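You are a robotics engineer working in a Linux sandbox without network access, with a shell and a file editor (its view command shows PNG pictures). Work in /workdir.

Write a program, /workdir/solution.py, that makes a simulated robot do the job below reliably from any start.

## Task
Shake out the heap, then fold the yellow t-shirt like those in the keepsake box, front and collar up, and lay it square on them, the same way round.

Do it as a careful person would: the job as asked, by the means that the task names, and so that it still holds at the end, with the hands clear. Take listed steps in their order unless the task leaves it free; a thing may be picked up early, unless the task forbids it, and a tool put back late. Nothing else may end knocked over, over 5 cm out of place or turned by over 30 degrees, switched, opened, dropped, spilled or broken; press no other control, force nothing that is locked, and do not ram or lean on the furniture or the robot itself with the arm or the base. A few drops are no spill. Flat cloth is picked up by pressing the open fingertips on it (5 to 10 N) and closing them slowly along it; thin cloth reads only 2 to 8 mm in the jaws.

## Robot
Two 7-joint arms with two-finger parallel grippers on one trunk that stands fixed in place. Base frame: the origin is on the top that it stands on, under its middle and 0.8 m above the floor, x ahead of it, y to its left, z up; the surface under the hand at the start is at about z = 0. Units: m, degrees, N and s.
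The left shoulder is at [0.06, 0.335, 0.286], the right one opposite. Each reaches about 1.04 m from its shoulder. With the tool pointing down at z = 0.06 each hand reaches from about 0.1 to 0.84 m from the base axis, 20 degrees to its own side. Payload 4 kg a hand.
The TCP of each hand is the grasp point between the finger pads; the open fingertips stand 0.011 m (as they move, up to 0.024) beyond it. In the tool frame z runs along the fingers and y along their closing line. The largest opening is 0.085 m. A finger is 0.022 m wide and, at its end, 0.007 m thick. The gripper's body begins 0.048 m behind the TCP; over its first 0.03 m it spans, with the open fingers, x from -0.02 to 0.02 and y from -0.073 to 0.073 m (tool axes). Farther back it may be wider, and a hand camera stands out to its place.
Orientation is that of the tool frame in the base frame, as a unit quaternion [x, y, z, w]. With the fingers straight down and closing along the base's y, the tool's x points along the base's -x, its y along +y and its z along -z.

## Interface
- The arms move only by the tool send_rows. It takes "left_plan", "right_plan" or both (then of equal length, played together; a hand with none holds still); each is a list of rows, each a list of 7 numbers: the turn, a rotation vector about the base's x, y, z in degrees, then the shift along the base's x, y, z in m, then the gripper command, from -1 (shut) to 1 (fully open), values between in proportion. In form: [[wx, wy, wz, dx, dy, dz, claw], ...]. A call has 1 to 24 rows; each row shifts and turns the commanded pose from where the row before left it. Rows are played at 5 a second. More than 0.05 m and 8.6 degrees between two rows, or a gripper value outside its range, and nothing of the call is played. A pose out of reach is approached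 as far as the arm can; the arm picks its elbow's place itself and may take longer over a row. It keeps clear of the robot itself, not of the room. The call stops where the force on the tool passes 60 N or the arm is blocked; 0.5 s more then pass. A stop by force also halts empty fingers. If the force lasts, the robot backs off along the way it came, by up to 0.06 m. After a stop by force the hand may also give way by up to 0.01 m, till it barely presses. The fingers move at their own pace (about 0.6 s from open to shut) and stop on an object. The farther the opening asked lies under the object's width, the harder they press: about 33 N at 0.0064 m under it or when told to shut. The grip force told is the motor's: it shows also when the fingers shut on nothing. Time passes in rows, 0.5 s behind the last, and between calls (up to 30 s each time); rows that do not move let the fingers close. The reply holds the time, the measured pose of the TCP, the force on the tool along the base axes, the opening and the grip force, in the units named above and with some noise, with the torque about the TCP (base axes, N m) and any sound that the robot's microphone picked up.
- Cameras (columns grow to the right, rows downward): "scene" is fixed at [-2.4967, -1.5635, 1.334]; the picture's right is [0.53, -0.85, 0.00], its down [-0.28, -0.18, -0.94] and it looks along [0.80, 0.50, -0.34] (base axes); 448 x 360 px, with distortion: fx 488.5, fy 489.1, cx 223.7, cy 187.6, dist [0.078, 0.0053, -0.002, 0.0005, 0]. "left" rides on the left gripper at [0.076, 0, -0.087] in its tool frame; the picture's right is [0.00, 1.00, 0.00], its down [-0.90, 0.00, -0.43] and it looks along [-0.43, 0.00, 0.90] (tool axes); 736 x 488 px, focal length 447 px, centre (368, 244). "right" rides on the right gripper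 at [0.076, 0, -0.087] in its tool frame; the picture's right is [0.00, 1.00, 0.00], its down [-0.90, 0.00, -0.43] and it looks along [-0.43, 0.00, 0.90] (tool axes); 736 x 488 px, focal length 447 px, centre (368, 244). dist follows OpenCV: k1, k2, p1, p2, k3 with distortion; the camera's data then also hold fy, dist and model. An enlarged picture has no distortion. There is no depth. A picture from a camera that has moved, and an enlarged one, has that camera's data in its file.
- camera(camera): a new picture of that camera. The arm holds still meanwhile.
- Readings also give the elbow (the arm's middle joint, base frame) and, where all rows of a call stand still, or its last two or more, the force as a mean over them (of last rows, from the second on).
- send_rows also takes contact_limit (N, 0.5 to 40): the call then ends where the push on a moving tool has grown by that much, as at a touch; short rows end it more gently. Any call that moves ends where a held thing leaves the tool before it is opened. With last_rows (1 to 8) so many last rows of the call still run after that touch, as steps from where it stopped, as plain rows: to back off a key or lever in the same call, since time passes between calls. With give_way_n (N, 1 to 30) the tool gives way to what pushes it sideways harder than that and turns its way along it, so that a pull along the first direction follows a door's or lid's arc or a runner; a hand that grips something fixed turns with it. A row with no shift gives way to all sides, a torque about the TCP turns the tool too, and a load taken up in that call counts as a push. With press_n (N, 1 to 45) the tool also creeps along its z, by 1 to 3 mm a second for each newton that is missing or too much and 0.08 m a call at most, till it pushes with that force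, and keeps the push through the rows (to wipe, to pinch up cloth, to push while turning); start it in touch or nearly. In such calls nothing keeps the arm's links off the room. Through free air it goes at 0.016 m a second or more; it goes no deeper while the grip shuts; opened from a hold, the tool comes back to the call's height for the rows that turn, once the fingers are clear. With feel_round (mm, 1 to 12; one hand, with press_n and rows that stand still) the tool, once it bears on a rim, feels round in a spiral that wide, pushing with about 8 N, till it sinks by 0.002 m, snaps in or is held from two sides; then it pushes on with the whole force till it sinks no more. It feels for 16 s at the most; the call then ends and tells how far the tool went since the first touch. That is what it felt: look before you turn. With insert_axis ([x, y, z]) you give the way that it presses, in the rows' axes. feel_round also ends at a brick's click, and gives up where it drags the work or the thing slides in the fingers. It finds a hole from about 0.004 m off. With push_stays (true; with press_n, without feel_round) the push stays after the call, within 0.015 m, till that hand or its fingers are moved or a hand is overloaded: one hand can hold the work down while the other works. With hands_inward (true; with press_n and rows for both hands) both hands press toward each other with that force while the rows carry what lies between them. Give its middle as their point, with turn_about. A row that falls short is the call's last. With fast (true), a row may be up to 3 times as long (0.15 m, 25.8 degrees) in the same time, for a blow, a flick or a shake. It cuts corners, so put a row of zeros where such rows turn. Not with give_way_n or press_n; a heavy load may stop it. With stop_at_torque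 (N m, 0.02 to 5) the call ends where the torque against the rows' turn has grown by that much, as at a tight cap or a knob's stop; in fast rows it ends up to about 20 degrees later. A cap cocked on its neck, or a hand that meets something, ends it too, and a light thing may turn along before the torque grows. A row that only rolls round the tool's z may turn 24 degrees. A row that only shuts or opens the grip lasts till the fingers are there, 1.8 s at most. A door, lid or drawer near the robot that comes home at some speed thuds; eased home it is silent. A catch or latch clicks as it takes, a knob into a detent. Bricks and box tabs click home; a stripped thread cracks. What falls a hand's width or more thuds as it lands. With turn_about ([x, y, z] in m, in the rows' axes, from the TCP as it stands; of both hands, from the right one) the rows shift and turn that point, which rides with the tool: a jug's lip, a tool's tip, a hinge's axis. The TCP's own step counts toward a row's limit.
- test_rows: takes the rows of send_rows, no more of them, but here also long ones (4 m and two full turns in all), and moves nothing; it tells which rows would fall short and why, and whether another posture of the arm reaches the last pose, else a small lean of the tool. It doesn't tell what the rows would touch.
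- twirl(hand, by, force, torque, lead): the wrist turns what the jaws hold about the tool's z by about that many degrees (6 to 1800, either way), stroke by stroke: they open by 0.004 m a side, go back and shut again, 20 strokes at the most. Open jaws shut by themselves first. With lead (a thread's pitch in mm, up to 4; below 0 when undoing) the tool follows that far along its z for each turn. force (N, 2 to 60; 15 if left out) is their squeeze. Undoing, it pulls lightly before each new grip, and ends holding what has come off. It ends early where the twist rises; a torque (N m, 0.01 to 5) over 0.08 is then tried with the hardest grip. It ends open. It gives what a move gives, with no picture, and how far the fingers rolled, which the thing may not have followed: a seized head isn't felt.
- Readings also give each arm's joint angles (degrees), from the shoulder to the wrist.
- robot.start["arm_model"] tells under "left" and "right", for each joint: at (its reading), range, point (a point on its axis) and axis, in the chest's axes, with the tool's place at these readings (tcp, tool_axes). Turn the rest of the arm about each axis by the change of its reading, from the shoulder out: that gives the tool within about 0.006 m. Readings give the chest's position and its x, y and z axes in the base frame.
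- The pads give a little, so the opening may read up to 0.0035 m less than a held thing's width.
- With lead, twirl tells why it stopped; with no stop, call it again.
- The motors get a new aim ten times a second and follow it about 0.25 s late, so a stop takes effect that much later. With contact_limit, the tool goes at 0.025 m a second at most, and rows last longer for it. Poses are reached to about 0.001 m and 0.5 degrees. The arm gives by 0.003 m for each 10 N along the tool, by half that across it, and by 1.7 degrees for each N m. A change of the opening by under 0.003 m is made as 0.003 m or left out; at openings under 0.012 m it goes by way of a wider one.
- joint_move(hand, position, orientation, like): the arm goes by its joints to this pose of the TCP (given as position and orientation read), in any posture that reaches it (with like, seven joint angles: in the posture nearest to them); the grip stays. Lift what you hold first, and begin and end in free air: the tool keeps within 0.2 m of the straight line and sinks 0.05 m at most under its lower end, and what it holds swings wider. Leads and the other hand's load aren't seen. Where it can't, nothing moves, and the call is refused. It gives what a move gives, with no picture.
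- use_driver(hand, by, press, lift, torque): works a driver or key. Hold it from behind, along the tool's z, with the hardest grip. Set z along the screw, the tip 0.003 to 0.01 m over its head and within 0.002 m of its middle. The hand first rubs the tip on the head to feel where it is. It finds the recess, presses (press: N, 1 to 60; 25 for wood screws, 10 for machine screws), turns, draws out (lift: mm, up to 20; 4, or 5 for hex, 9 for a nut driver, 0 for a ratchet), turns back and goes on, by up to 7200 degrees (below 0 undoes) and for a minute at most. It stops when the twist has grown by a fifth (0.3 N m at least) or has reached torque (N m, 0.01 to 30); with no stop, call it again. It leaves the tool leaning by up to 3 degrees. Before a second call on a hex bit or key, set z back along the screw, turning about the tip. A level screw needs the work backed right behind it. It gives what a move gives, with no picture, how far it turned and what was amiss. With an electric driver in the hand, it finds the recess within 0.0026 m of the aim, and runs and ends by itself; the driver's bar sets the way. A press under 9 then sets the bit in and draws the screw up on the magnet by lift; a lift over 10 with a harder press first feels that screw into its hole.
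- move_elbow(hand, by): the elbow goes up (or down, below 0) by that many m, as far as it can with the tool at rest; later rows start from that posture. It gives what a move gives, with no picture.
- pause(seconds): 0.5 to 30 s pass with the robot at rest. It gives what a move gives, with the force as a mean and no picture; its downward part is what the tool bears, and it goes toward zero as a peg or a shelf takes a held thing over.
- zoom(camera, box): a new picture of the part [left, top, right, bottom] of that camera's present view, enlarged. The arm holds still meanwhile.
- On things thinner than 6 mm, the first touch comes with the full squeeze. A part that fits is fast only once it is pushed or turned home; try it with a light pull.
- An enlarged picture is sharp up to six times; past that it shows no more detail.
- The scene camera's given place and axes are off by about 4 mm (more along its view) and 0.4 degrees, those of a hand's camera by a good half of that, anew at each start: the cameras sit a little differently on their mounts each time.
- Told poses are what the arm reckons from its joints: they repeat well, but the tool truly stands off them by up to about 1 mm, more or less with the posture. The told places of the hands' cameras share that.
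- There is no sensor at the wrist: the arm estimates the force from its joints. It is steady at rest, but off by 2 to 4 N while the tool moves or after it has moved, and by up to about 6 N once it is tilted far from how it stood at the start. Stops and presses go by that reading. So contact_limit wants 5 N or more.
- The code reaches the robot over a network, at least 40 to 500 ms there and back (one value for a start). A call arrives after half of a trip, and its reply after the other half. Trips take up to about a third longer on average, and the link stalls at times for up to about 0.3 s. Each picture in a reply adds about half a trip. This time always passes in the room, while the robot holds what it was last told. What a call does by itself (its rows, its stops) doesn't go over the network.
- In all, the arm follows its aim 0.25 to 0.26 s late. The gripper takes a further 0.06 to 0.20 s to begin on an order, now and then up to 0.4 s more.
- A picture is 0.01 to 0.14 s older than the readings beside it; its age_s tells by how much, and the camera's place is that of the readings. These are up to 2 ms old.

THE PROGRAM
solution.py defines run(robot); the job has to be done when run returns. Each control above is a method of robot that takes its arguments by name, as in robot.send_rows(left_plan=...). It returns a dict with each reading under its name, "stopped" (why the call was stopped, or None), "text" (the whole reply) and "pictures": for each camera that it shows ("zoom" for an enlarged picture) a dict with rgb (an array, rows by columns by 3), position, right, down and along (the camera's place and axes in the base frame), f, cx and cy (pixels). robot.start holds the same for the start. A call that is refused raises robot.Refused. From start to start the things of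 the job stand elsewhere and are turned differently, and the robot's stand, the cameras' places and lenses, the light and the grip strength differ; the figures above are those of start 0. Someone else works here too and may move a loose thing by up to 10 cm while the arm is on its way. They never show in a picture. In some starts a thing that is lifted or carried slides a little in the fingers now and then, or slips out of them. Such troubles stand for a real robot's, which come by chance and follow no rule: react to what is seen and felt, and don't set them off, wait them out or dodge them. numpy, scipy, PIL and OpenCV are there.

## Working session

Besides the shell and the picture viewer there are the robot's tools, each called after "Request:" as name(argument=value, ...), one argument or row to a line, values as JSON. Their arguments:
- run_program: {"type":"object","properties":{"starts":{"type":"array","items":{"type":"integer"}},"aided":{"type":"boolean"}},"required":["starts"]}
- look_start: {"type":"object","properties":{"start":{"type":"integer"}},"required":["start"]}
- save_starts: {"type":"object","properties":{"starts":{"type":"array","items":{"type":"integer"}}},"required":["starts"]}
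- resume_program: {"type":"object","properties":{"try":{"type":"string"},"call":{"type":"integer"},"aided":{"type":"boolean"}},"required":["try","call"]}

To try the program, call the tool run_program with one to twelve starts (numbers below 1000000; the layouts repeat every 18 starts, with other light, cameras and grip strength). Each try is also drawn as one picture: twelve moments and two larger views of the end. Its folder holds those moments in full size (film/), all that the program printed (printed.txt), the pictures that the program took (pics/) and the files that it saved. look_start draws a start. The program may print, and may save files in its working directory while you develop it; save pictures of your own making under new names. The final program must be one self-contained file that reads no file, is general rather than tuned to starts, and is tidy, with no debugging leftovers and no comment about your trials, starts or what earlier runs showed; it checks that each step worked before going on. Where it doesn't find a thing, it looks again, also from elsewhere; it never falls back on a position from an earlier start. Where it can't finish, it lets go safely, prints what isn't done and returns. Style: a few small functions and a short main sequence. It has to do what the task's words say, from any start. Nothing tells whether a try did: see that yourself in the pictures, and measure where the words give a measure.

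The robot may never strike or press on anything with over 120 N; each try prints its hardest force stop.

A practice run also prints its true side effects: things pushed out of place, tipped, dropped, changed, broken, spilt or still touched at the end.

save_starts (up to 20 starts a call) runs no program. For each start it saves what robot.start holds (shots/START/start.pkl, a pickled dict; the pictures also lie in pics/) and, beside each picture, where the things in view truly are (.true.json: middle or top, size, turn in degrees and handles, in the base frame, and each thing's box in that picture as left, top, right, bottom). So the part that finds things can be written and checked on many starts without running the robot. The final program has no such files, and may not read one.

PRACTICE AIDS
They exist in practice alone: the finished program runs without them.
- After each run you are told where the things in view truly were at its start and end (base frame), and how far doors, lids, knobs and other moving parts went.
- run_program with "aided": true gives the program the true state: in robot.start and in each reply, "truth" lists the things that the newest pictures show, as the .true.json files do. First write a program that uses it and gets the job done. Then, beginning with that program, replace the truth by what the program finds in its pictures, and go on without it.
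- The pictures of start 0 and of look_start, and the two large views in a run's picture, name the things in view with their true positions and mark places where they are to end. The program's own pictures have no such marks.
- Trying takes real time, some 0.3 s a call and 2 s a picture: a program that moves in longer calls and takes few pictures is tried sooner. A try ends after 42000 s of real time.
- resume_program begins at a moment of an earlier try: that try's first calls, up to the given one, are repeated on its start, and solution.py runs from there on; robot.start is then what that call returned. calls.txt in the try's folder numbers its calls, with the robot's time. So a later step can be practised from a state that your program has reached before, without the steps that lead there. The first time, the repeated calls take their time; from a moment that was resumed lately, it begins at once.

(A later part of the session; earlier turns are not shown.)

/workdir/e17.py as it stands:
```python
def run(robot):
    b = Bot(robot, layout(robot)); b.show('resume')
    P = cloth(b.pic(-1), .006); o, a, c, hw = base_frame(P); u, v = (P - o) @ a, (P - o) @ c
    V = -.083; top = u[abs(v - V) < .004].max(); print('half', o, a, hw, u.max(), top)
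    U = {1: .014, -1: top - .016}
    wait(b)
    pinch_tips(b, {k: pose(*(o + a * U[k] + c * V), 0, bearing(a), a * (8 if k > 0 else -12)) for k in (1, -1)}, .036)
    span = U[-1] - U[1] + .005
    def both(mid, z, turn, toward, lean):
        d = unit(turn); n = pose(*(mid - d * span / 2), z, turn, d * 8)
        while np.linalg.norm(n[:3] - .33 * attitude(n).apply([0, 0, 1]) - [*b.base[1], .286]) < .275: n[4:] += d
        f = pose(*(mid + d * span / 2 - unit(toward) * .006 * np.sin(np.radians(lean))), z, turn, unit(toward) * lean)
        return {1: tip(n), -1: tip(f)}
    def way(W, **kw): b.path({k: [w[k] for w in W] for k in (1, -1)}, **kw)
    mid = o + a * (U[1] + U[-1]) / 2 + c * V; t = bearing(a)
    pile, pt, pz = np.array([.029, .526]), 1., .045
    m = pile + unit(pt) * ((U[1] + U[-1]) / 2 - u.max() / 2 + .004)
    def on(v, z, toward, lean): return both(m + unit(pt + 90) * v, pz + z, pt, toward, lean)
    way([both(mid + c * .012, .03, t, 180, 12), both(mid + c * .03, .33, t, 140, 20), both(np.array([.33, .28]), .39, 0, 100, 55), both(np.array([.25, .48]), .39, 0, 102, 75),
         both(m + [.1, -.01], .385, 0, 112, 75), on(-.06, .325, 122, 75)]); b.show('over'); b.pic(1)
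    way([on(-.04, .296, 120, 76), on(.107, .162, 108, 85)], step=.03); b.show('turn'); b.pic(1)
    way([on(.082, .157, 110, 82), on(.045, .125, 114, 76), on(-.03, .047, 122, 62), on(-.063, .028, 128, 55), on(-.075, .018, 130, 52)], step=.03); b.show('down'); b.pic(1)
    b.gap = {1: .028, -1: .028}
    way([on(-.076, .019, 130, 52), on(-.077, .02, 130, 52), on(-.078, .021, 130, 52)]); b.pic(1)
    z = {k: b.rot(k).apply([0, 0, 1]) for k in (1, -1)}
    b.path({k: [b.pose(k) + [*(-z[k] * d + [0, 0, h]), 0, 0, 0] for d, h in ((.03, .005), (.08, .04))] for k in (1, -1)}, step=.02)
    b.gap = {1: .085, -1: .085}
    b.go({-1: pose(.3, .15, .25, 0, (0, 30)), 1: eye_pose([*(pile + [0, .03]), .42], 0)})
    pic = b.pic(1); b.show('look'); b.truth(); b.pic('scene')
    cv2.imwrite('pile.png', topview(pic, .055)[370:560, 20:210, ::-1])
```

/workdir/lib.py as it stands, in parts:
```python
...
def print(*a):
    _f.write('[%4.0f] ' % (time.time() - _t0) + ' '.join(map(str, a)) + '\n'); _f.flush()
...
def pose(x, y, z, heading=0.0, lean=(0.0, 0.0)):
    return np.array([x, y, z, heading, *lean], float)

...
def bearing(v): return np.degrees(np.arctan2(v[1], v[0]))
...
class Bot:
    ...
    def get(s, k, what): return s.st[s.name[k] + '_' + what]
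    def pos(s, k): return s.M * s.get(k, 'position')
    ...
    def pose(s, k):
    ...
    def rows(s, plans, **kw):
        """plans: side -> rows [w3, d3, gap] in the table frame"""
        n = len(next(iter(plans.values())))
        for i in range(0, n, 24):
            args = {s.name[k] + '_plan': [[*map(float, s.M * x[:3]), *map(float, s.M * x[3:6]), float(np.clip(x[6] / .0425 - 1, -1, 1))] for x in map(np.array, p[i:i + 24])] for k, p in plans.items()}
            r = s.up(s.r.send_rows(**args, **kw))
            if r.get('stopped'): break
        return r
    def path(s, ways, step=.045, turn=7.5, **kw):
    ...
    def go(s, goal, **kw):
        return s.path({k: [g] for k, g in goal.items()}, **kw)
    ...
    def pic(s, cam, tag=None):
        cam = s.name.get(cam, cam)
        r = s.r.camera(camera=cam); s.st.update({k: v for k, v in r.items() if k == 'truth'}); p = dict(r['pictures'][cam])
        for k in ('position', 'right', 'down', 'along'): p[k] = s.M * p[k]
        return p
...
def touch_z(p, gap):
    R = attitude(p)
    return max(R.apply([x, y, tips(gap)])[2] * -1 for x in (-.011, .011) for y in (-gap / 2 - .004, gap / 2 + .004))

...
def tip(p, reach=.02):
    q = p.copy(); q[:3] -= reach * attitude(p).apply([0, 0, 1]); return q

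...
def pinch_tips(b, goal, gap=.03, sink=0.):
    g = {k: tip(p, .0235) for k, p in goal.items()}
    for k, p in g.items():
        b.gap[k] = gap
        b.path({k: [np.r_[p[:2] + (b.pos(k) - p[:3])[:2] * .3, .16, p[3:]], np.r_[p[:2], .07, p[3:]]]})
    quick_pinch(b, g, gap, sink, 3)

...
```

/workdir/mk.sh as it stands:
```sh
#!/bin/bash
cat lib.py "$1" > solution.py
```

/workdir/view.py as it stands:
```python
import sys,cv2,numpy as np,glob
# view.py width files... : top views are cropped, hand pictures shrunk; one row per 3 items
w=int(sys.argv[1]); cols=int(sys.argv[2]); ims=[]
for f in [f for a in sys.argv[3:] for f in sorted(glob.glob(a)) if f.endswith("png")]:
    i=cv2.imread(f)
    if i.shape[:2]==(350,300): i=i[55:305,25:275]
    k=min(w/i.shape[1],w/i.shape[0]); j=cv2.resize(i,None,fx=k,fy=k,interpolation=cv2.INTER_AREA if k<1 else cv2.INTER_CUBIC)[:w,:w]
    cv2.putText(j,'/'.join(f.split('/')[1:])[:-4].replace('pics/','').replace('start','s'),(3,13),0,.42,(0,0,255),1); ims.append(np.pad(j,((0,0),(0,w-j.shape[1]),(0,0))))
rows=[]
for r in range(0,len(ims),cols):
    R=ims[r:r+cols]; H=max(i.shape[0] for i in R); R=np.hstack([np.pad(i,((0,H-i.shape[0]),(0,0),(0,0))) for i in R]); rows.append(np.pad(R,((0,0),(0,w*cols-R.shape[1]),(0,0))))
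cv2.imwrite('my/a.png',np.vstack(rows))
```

```bash
cd /workdir; cut -c1-200 runs/022_start9/log.txt; python3 - <<'E'
import cv2,glob,numpy as np
L=sorted(glob.glob('runs/022_start9/pics/*left.png')); R=sorted(glob.glob('runs/022_start9/pics/*right.png'))[-7:-1]
def cr(f): return cv2.resize(cv2.imread(f)[140:400,170:570],(315,205),interpolation=cv2.INTER_AREA)
ims=[x for l,r in zip(L,R) for x in (cr(l),cr(r))]
cv2.imwrite('my/a.png',np.vstack([np.hstack(ims[i:i+4]) for i in range(0,12,4)]))
E
```

```text
[   0] resume t 148.4 +1:[0.36 0.42 0.25][0 0 0] F[-0.3 0.6 0.9] gap0.0851 q[34, 6, 56, 114, -5, 63, 24] -1:[ 0.259 -0.001 0.508][90 0 25] F[-0.5 -0.3 1.7] gap0.0851 q[-41, 13, -106, 77, 2, 84, 27]
[   1] {1: np.float64(0.1685646660183826), -1: np.float64(0.17909989637000265)}
[   4] TEST 0 0.036 0
[ 121] F [14.6, 11.1] [10.4, 6.2] dt 7.7 gap [0.0073, 0.0048]
[ 132] lifted [0.0067, 0.0048]
[ 137] TRUTH centre=[0.327, 0.065, 0.018] top_z=0.051 own_corners=[[0.386, 0.178, 0.003], [0.405, -0.033, 0.002], [0.36, -0.12, 0.001], [0.313, 0.212, 0.001]] lies_open=0.45 neck=[0.408, 0.079, 0.03]
[ 191] TEST 12 0.036 0
[ 336] F [12.1, 9.3] [8.2, 5.9] dt 8.2 gap [0.0048, 0.0067]
[ 353] lifted [0.0048, 0.0064]
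[ 360] TRUTH centre=[0.33, 0.066, 0.017] top_z=0.051 own_corners=[[0.393, 0.174, 0.004], [0.417, -0.029, 0.002], [0.365, -0.123, 0.001], [0.316, 0.211, 0.001]] lies_open=0.45 neck=[0.41, 0.081, 0.028]
[ 430] TEST 0 0.036 0.003
[ 598] F [19.3, 14.4] [17.3, 13.1] dt 8.5 gap [0.0073, 0.0067]
[ 618] lifted [0.0067, 0.0067]
[ 624] TRUTH centre=[0.333, 0.066, 0.017] top_z=0.049 own_corners=[[0.399, 0.171, 0.027], [0.422, -0.032, 0.002], [0.373, -0.123, 0.001], [0.322, 0.209, 0.001]] lies_open=0.44 neck=[0.411, 0.082, 0.02
[ 699] TEST 0 0.05 0.001
[ 827] F [14.6, 13.5] [10.0, 9.0] dt 8.0 gap [0.0076, 0.0081]
[ 840] lifted [0.0076, 0.0081]
[ 846] TRUTH centre=[0.338, 0.066, 0.019] top_z=0.054 own_corners=[[0.403, 0.175, 0.018], [0.423, -0.017, 0.002], [0.389, -0.119, 0.001], [0.328, 0.208, 0.001]] lies_open=0.43 neck=[0.413, 0.08, 0.032
[ 926] TEST 12 0.036 0.003
[1075] F [12.2, 14.9] [13.1, 11.3] dt 8.7 gap [0.0073, 0.0081]
[1089] lifted [0.0067, 0.0081]
[1095] TRUTH centre=[0.338, 0.062, 0.015] top_z=0.05 own_corners=[[0.404, 0.179, 0.029], [0.431, -0.032, 0.002], [0.389, -0.133, 0.001], [0.326, 0.209, 0.001]] lies_open=0.45 neck=[0.414, 0.076, 0.025
[1182] TEST 0 0.036 -0.001
[1327] F [10.7, 9.6] [7.5, 7.3] dt 3.4 gap [0.0067, 0.0076]
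[1353] lifted [0.0067, 0.0076]
[1363] TRUTH centre=[0.342, 0.061, 0.017] top_z=0.054 own_corners=[[0.408, 0.177, 0.036], [0.434, -0.026, 0.002], [0.396, -0.132, 0.001], [0.328, 0.208, 0.001]] lies_open=0.45 neck=[0.418, 0.077, 0.03
[1483] survey t 245.3 +1:[0.36 0.419 0.251][0 0 0] F[-0.2 2.7 -0.7] gap0.0851 q[35, 6, 57, 114, -5, 63, 24] -1:[0.259 0.  0.509][90 0 25] F[0. 0.7 1.6] gap0.0851 q[-42, 13, -106, 76, 1, 84, 28]
[1483] TRUTH centre=[0.341, 0.06, 0.008] top_z=0.031 own_corners=[[0.412, 0.171, 0.002], [0.436, -0.037, 0.002], [0.386, -0.148, 0.002], [0.327, 0.21, 0.001]] lies_open=0.48 neck=[0.423, 0.079, 0.007]
```

View /workdir/my/a.png

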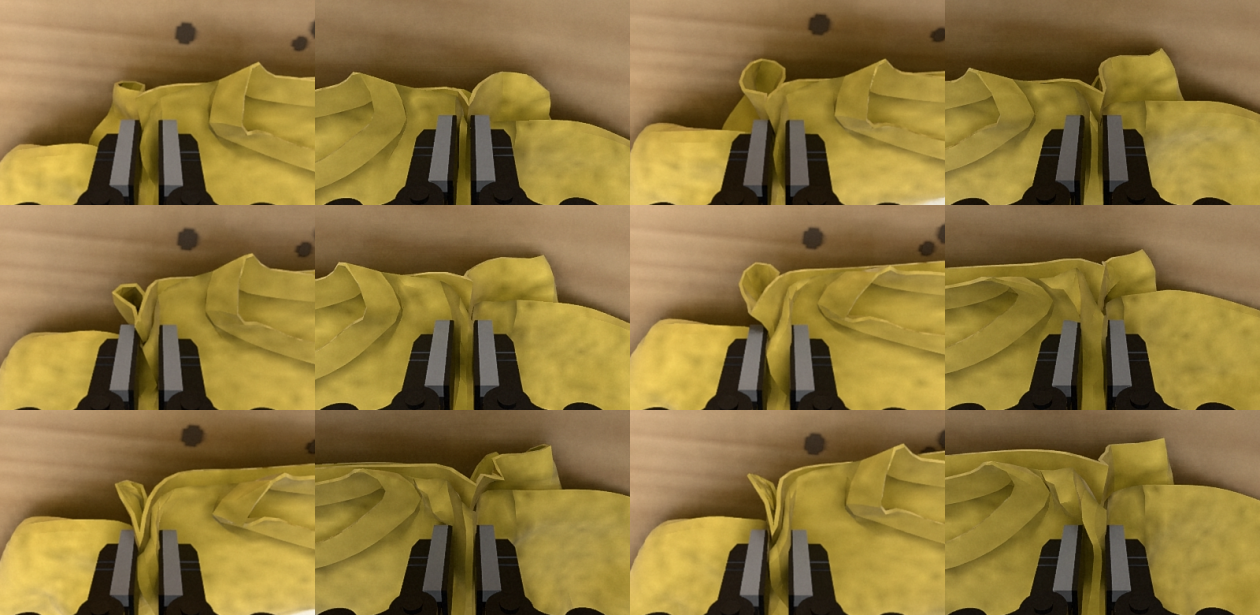

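```bash
cd /workdir
python3 - <<'E'
import cv2,glob,numpy as np
A=sorted(glob.glob('runs/019_start9/pics/*left.png'))[1:3]; B=sorted(glob.glob('runs/021_start9/pics/*left.png'))
ims=[cv2.imread(f)[0:330,230:650] for f in A+B[:2]]
f=cv2.resize(cv2.imread(B[-1])[80:410,220:640],None,fx=1,fy=1)
g=cv2.imread(sorted(glob.glob('runs/021_start9/pics/*scene.png'))[-1]); g=cv2.resize(g[100:210,30:170],(420,330),interpolation=cv2.INTER_CUBIC)
cv2.imwrite('my/a.png',np.vstack([np.hstack(ims[:2]+[g]),np.hstack(ims[2:]+[f])]))
E
ls runs/021_start9/film
```

```text
00_148s.png
01_148s.png
02_158s.png
03_158s.png
04_172s.png
05_172s.png
06_182s.png
07_182s.png
08_188s.png
09_188s.png
10_188s.png
11_188s.png
```

View /workdir/my/a.png

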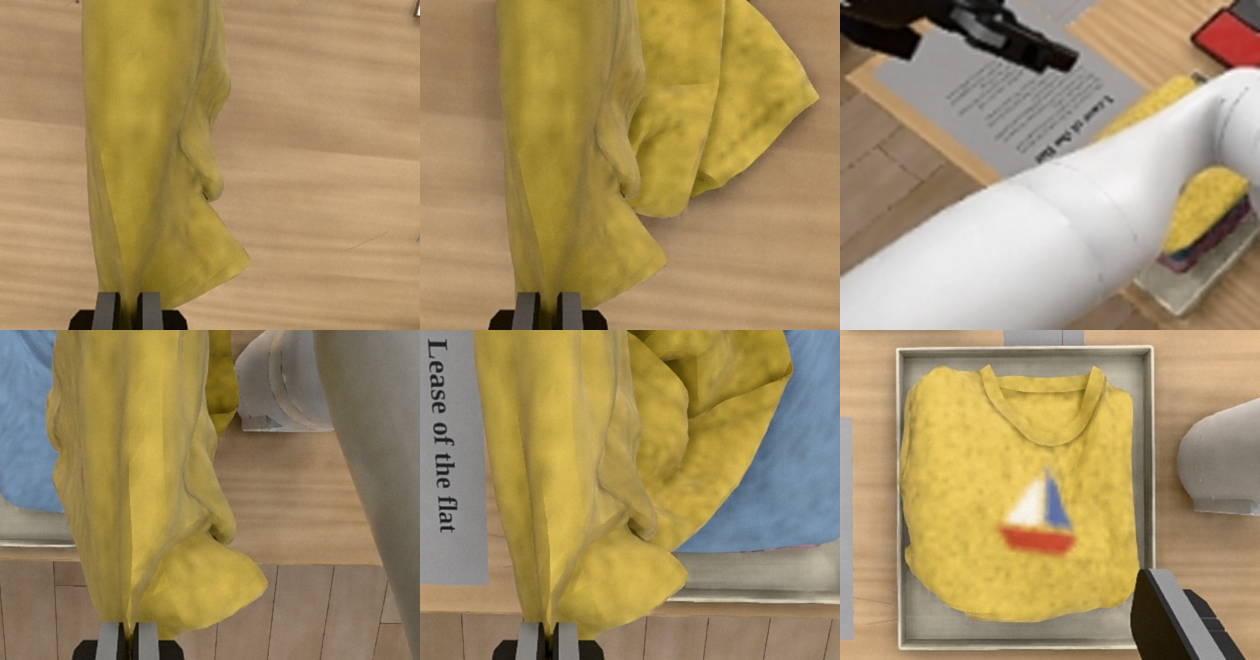

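```bash
cd /workdir; cat >> lib.py <<'E'

def stroke(b, g, g0, g1, n=5):
    G = np.r_[np.linspace(g0, g1, n + 1), g1]
    b.rows({k: [[0, 0, (1.2, -1.2)[i % 2] * (i < n // 2 * 2), 0, 0, touch_z(p, y) - touch_z(p, x), y] for i, (x, y) in enumerate(zip(G, G[1:]))] for k, p in g.items()})
    for k in g: b.gap[k] = g1

def pinch3(b, goal, gap, need, sink=.0015):
    g = {k: tip(p, .0235) for k, p in goal.items()}
    for k in g: b.gap[k] = gap
    b.path({k: [np.r_[p[:2] + (b.pos(k) - p[:3])[:2] * .3, .14, p[3:]], np.r_[p[:2], .06, p[3:]]] for k, p in g.items()})
    for i in range(3):
        b.path({k: [np.r_[p[:2], touch_z(p, b.gap[k]) + .008, p[3:]], np.r_[p[:2], touch_z(p, b.gap[k]) - sink - .001 * i, p[3:]]] for k, p in g.items()})
        f0 = [b.get(k, 'contact_force')[2] for k in g]; t0 = b.st['t']
        stroke(b, g, gap, 0, 6)
        print('pinch F', f0, [b.get(k, 'contact_force')[2] for k in g], 'dt', round(b.st['t'] - t0, 1), 'gap', [b.get(k, 'finger_gap') for k in g])
        g = {k: p for k, p in g.items() if b.get(k, 'finger_gap') < need[k]}
        if not g or i == 2: return not g
        b.go({k: b.pose(k) + [0, 0, .003, 0, 0, 0] for k in g}); stroke(b, g, 0, gap + .004, 2)
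E
python3 - <<'E'
s=open('e17.py').read()
s=s.replace("pinch_tips(b, {k: pose(*(o + a * U[k] + c * V), 0, bearing(a), a * (8 if k > 0 else -12)) for k in (1, -1)}, .036)","pinch3(b, {k: pose(*(o + a * U[k] + c * V), 0, bearing(a), a * (8 if k > 0 else -8)) for k in (1, -1)}, .044, {1: .004, -1: .006})")
s=s.replace("top - .016","top - .018").replace("t, 180, 12)","t, 180, 8)")
s=s.replace("on(-.06, .325, 122, 75)","on(-.06, .32, 122, 75)").replace("on(-.04, .296, 120, 76), on(.107, .162, 108, 85)","on(-.04, .291, 120, 76), on(.107, .157, 108, 85)").replace("on(.082, .157, 110, 82), on(.045, .125, 114, 76), on(-.03, .047, 122, 62), on(-.063, .028, 128, 55), on(-.075, .018, 130, 52)","on(.082, .152, 110, 82), on(.045, .12, 114, 76), on(-.027, .047, 122, 62), on(-.058, .028, 128, 55), on(-.07, .018, 130, 52)")
s=s.replace("on(-.076, .019, 130, 52), on(-.077, .02, 130, 52), on(-.078, .021, 130, 52)","on(-.071, .019, 130, 52), on(-.072, .02, 130, 52), on(-.074, .021, 130, 52)").replace("b.pic(1)\n    z =","\n    z =")
open('e17.py','w').write(s)
E
./mk.sh e17.py
```

```text
(no output)
```

Request:
resume_program(
  try="018_start9",
  call=61,
  aided=true,
)

```text
start 9: the program ran to its end; ended at 180 s after 17 calls; force stops 0; side effects: none; picture: runs/023_start9/film.png
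truly, at the start (base frame, m): small yellow t-shirt middle [0.079, 0.144, 0.023], its own corners (two of the hem, then the upper outer ends) [[0.162, 0.183, 0.002], [0.08, 0.224, 0.015], [0.006, 0.217, 0.011], [0.136, 0.052, 0.001]], the middle of its top edge [-0.033, 0.153, 0.015], 24% lying open; label printer print key middle [0.434, 0.597, 0.029], slid to -0.0 (shut 0.0, open 0.003); label printer z key middle [0.434, 0.651, 0.029], slid to -0.0 (shut 0.0, open 0.003); label printer r key middle [0.461, 0.628, 0.029], slid to -0.0 (shut 0.0, open 0.003); label printer q key middle [0.461, 0.651, 0.029], slid to -0.0 (shut 0.0, open 0.003); label printer y key middle [0.434, 0.673, 0.029], slid to -0.0 (shut 0.0, open 0.003); label printer p key middle [0.461, 0.673, 0.029], slid to -0.0 (shut 0.0, open 0.003); label printer i key middle [0.488, 0.628, 0.029], slid to -0.0 (shut 0.0, open 0.003); label printer delete key middle [0.488, 0.597, 0.029], slid to -0.0 (shut 0.0, open 0.003); label printer h key middle [0.488, 0.651, 0.029], slid to -0.0 (shut 0.0, open 0.003); label printer x key middle [0.434, 0.696, 0.029], slid to -0.0 (shut 0.0, open 0.003); label printer g key middle [0.488, 0.673, 0.029], slid to -0.0 (shut 0.0, open 0.003); label printer o key middle [0.461, 0.696, 0.029], slid to -0.0 (shut 0.0, open 0.003); tape lid middle [0.555, 0.634, 0.053], turned to -0.0 degrees (shut 0.0, open 105.0); label printer w key middle [0.434, 0.718, 0.029], slid to -0.0 (shut 0.0, open 0.003); label printer f key middle [0.488, 0.696, 0.029], slid to -0.0 (shut 0.0, open 0.003)
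truly, at the end (base frame, m): small yellow t-shirt middle [0.034, 0.526, 0.059], its own corners (two of the hem, then the upper outer ends) [[0.124, 0.572, 0.046], [0.107, 0.509, 0.051], [0.039, 0.562, 0.063], [0.049, 0.536, 0.046]], the middle of its top edge [0.129, 0.505, 0.05], 29% lying open; folded blue t-shirt middle [0.029, 0.526, 0.034], turned -89.0 degrees; folded pink t-shirt middle [0.024, 0.519, 0.014], turned -91.0 degrees; keepsake box middle [0.028, 0.52, 0.012], turned -90.0 degrees; embossing press lever middle [0.626, 0.16, 0.118], turned to -0.0 degrees (shut 0.0, open 48.0); embossing press middle [0.597, 0.16, 0.036], turned -90.0 degrees; loan card middle [0.23, 0.5, 0.001], turned -180.0 degrees; ink pad middle [0.27, 0.63, 0.008], turned -90.0 degrees; lease middle [0.0, 0.83, 0.0], its own corners [[0.105, 0.979, 0.0], [-0.105, 0.978, 0.0], [-0.105, 0.681, 0.0], [0.105, 0.682, 0.0]], 100% lying open; booklet stapler lever middle [0.62, -0.08, 0.102], turned to -0.0 degrees (shut 0.0, open 48.0); rubber stamp middle [0.37, 0.51, 0.039], turned 90.0 degrees; rechargeable battery middle [0.28, 0.75, 0.025], turned 90.0 degrees; booklet stapler middle [0.598, -0.08, 0.034], turned -90.0 degrees
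truly, parts that move: label printer print key slides from 0 (shut) to 3 (open) mm: -0 at the start, -0 to -0 on the way, -0 at the end; label printer z key slides from 0 (shut) to 3 (open) mm: -0 at the start, -0 to -0 on the way, -0 at the end; label printer r key slides from 0 (shut) to 3 (open) mm: -0 at the start, -0 to -0 on the way, -0 at the end; label printer q key slides from 0 (shut) to 3 (open) mm: -0 at the start, -0 to -0 on the way, -0 at the end; label printer y key slides from 0 (shut) to 3 (open) mm: -0 at the start, -0 to -0 on the way, -0 at the end; label printer p key slides from 0 (shut) to 3 (open) mm: -0 at the start, -0 to -0 on the way, -0 at the end; label printer i key slides from 0 (shut) to 3 (open) mm: -0 at the start, -0 to -0 on the way, -0 at the end; label printer delete key slides from 0 (shut) to 3 (open) mm: -0 at the start, -0 to -0 on the way, -0 at the end
```

```bash
cd /workdir; cut -c1-260 runs/023_start9/log.txt; tail -1 runs/023_start9/calls.txt; python3 view.py 420 3 'runs/023_start9/pile.png' 'runs/023_start9/pics/*left.png'
```

```text
[   0] resume t 148.4 +1:[0.36 0.42 0.25][0 0 0] F[-0.3 0.6 0.9] gap0.0851 q[34, 6, 56, 114, -5, 63, 24] -1:[ 0.259 -0.001 0.508][90 0 25] F[-0.5 -0.3 1.7] gap0.0851 q[-41, 13, -106, 77, 2, 84, 27]
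[   1] half [0.233 0.062] [0.995 0.1  ] 0.1475638979954121 0.19542145089029186 0.17969733148268094
[  94] pinch F [13.1, 9.6] [10.9, 9.6] dt 2.0 gap [0.0059, 0.0067]
[ 261] over t 167.1 +1:[-0.056 0.465 0.381][1 8 0] F[ 2.9 2.1 -0.8] gap0.0053 q[-7, -58, 30, 106, 25, 117, 39] -1:[0.113 0.445 0.365][ 1 -40 64] F[0.3 2.2 0.5] gap0.0059 q[38, 64, -74, 74, 1, 17, -59]
[ 343] turn t 170.5 +1:[-0.058 0.632 0.223][1 7 0] F[0.7 1.8 1.3] gap0.0053 q[9, -62, 68, 114, 50, 91, 48] -1:[0.106 0.609 0.205][ 1 -27 80] F[0.2 2.6 2.3] gap0.0053 q[57, 95, -88, 50, 21, 1, -35]
[ 443] down t 174.1 +1:[-0.06  0.455 0.082][ 1 22 0] F[1.9 2.8 1.8] gap0.0053 q[-21, -88, 72, 140, 55, 88, 58] -1:[0.113 0.443 0.075][ 1 -33 40] F[0.2 1.6 1.5] gap0.0053 q[49, 76, -53, 64, 4, 27, -59]
[ 499] look t 179.6 +1:[-0.002 0.555 0.309][ 0 26 0] F[-1.6 3.1 0. ] gap0.0851 q[-7, -59, 56, 112, 25, 90, 57] -1:[0.301 0.149 0.251][ 0 0 30] F[ 0.8 -0.2 1.4] gap0.0851 q[19, 26, -48, 102, 8, 33, -65]
[ 499] TRUTH centre=[0.034, 0.526, 0.059] top_z=0.088 own_corners=[[0.124, 0.572, 0.046], [0.107, 0.509, 0.051], [0.039, 0.562, 0.063], [0.049, 0.536, 0.046]] lies_open=0.29 neck=[0.129, 0.505, 0.05]
78 179.9 s camera
```

View /workdir/my/a.png

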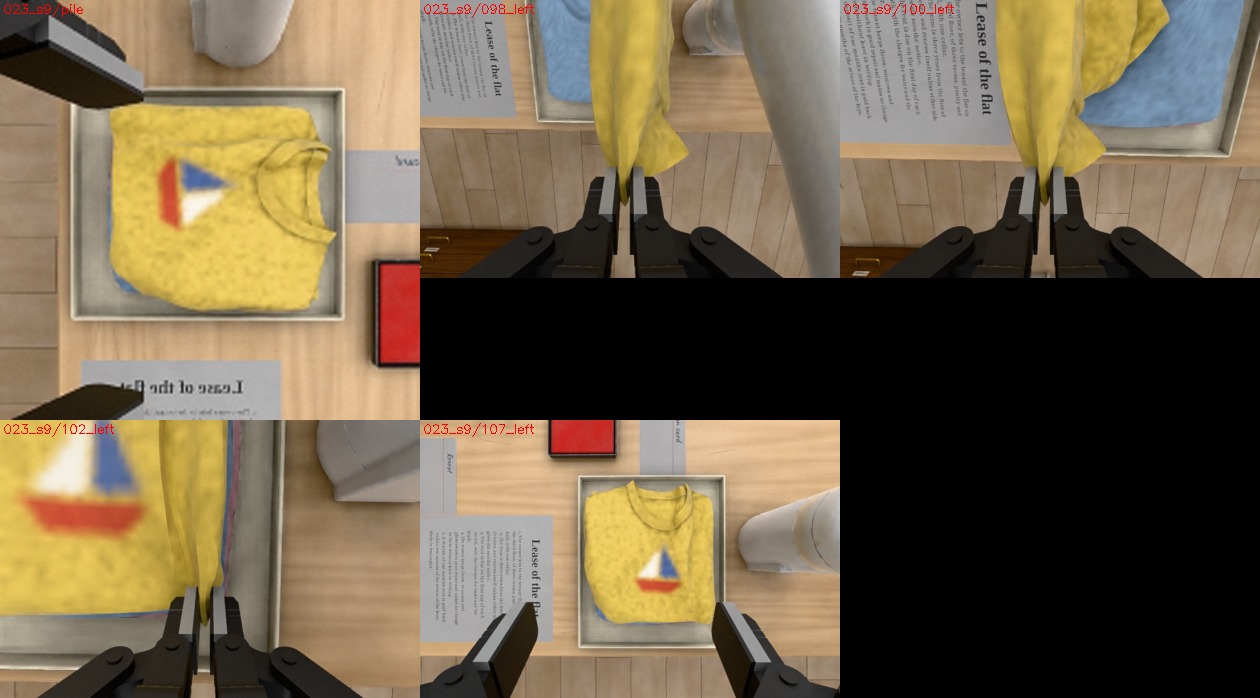

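```bash
cd /workdir && ls && wc -l lib.py e*.py
```

```text
e1.py
e10.py
e11.py
e12.py
e13.py
e14.py
e15.py
e16.py
e17.py
e18.py
e2.py
e3.py
e4.py
e5.py
e6.py
e7.py
e8.py
e9.py
kin.py
lib.py
mk.sh
mont.py
my
off.py
pics
runs
shots
solution.py
start0
view.py
  303 lib.py
   13 e1.py
   42 e10.py
   25 e11.py
   15 e12.py
   16 e13.py
   24 e14.py
   17 e15.py
   24 e16.py
   30 e17.py
   25 e18.py
   47 e2.py
   48 e3.py
   44 e4.py
   72 e5.py
   26 e6.py
   46 e7.py
   31 e8.py
   31 e9.py
  879 total
```

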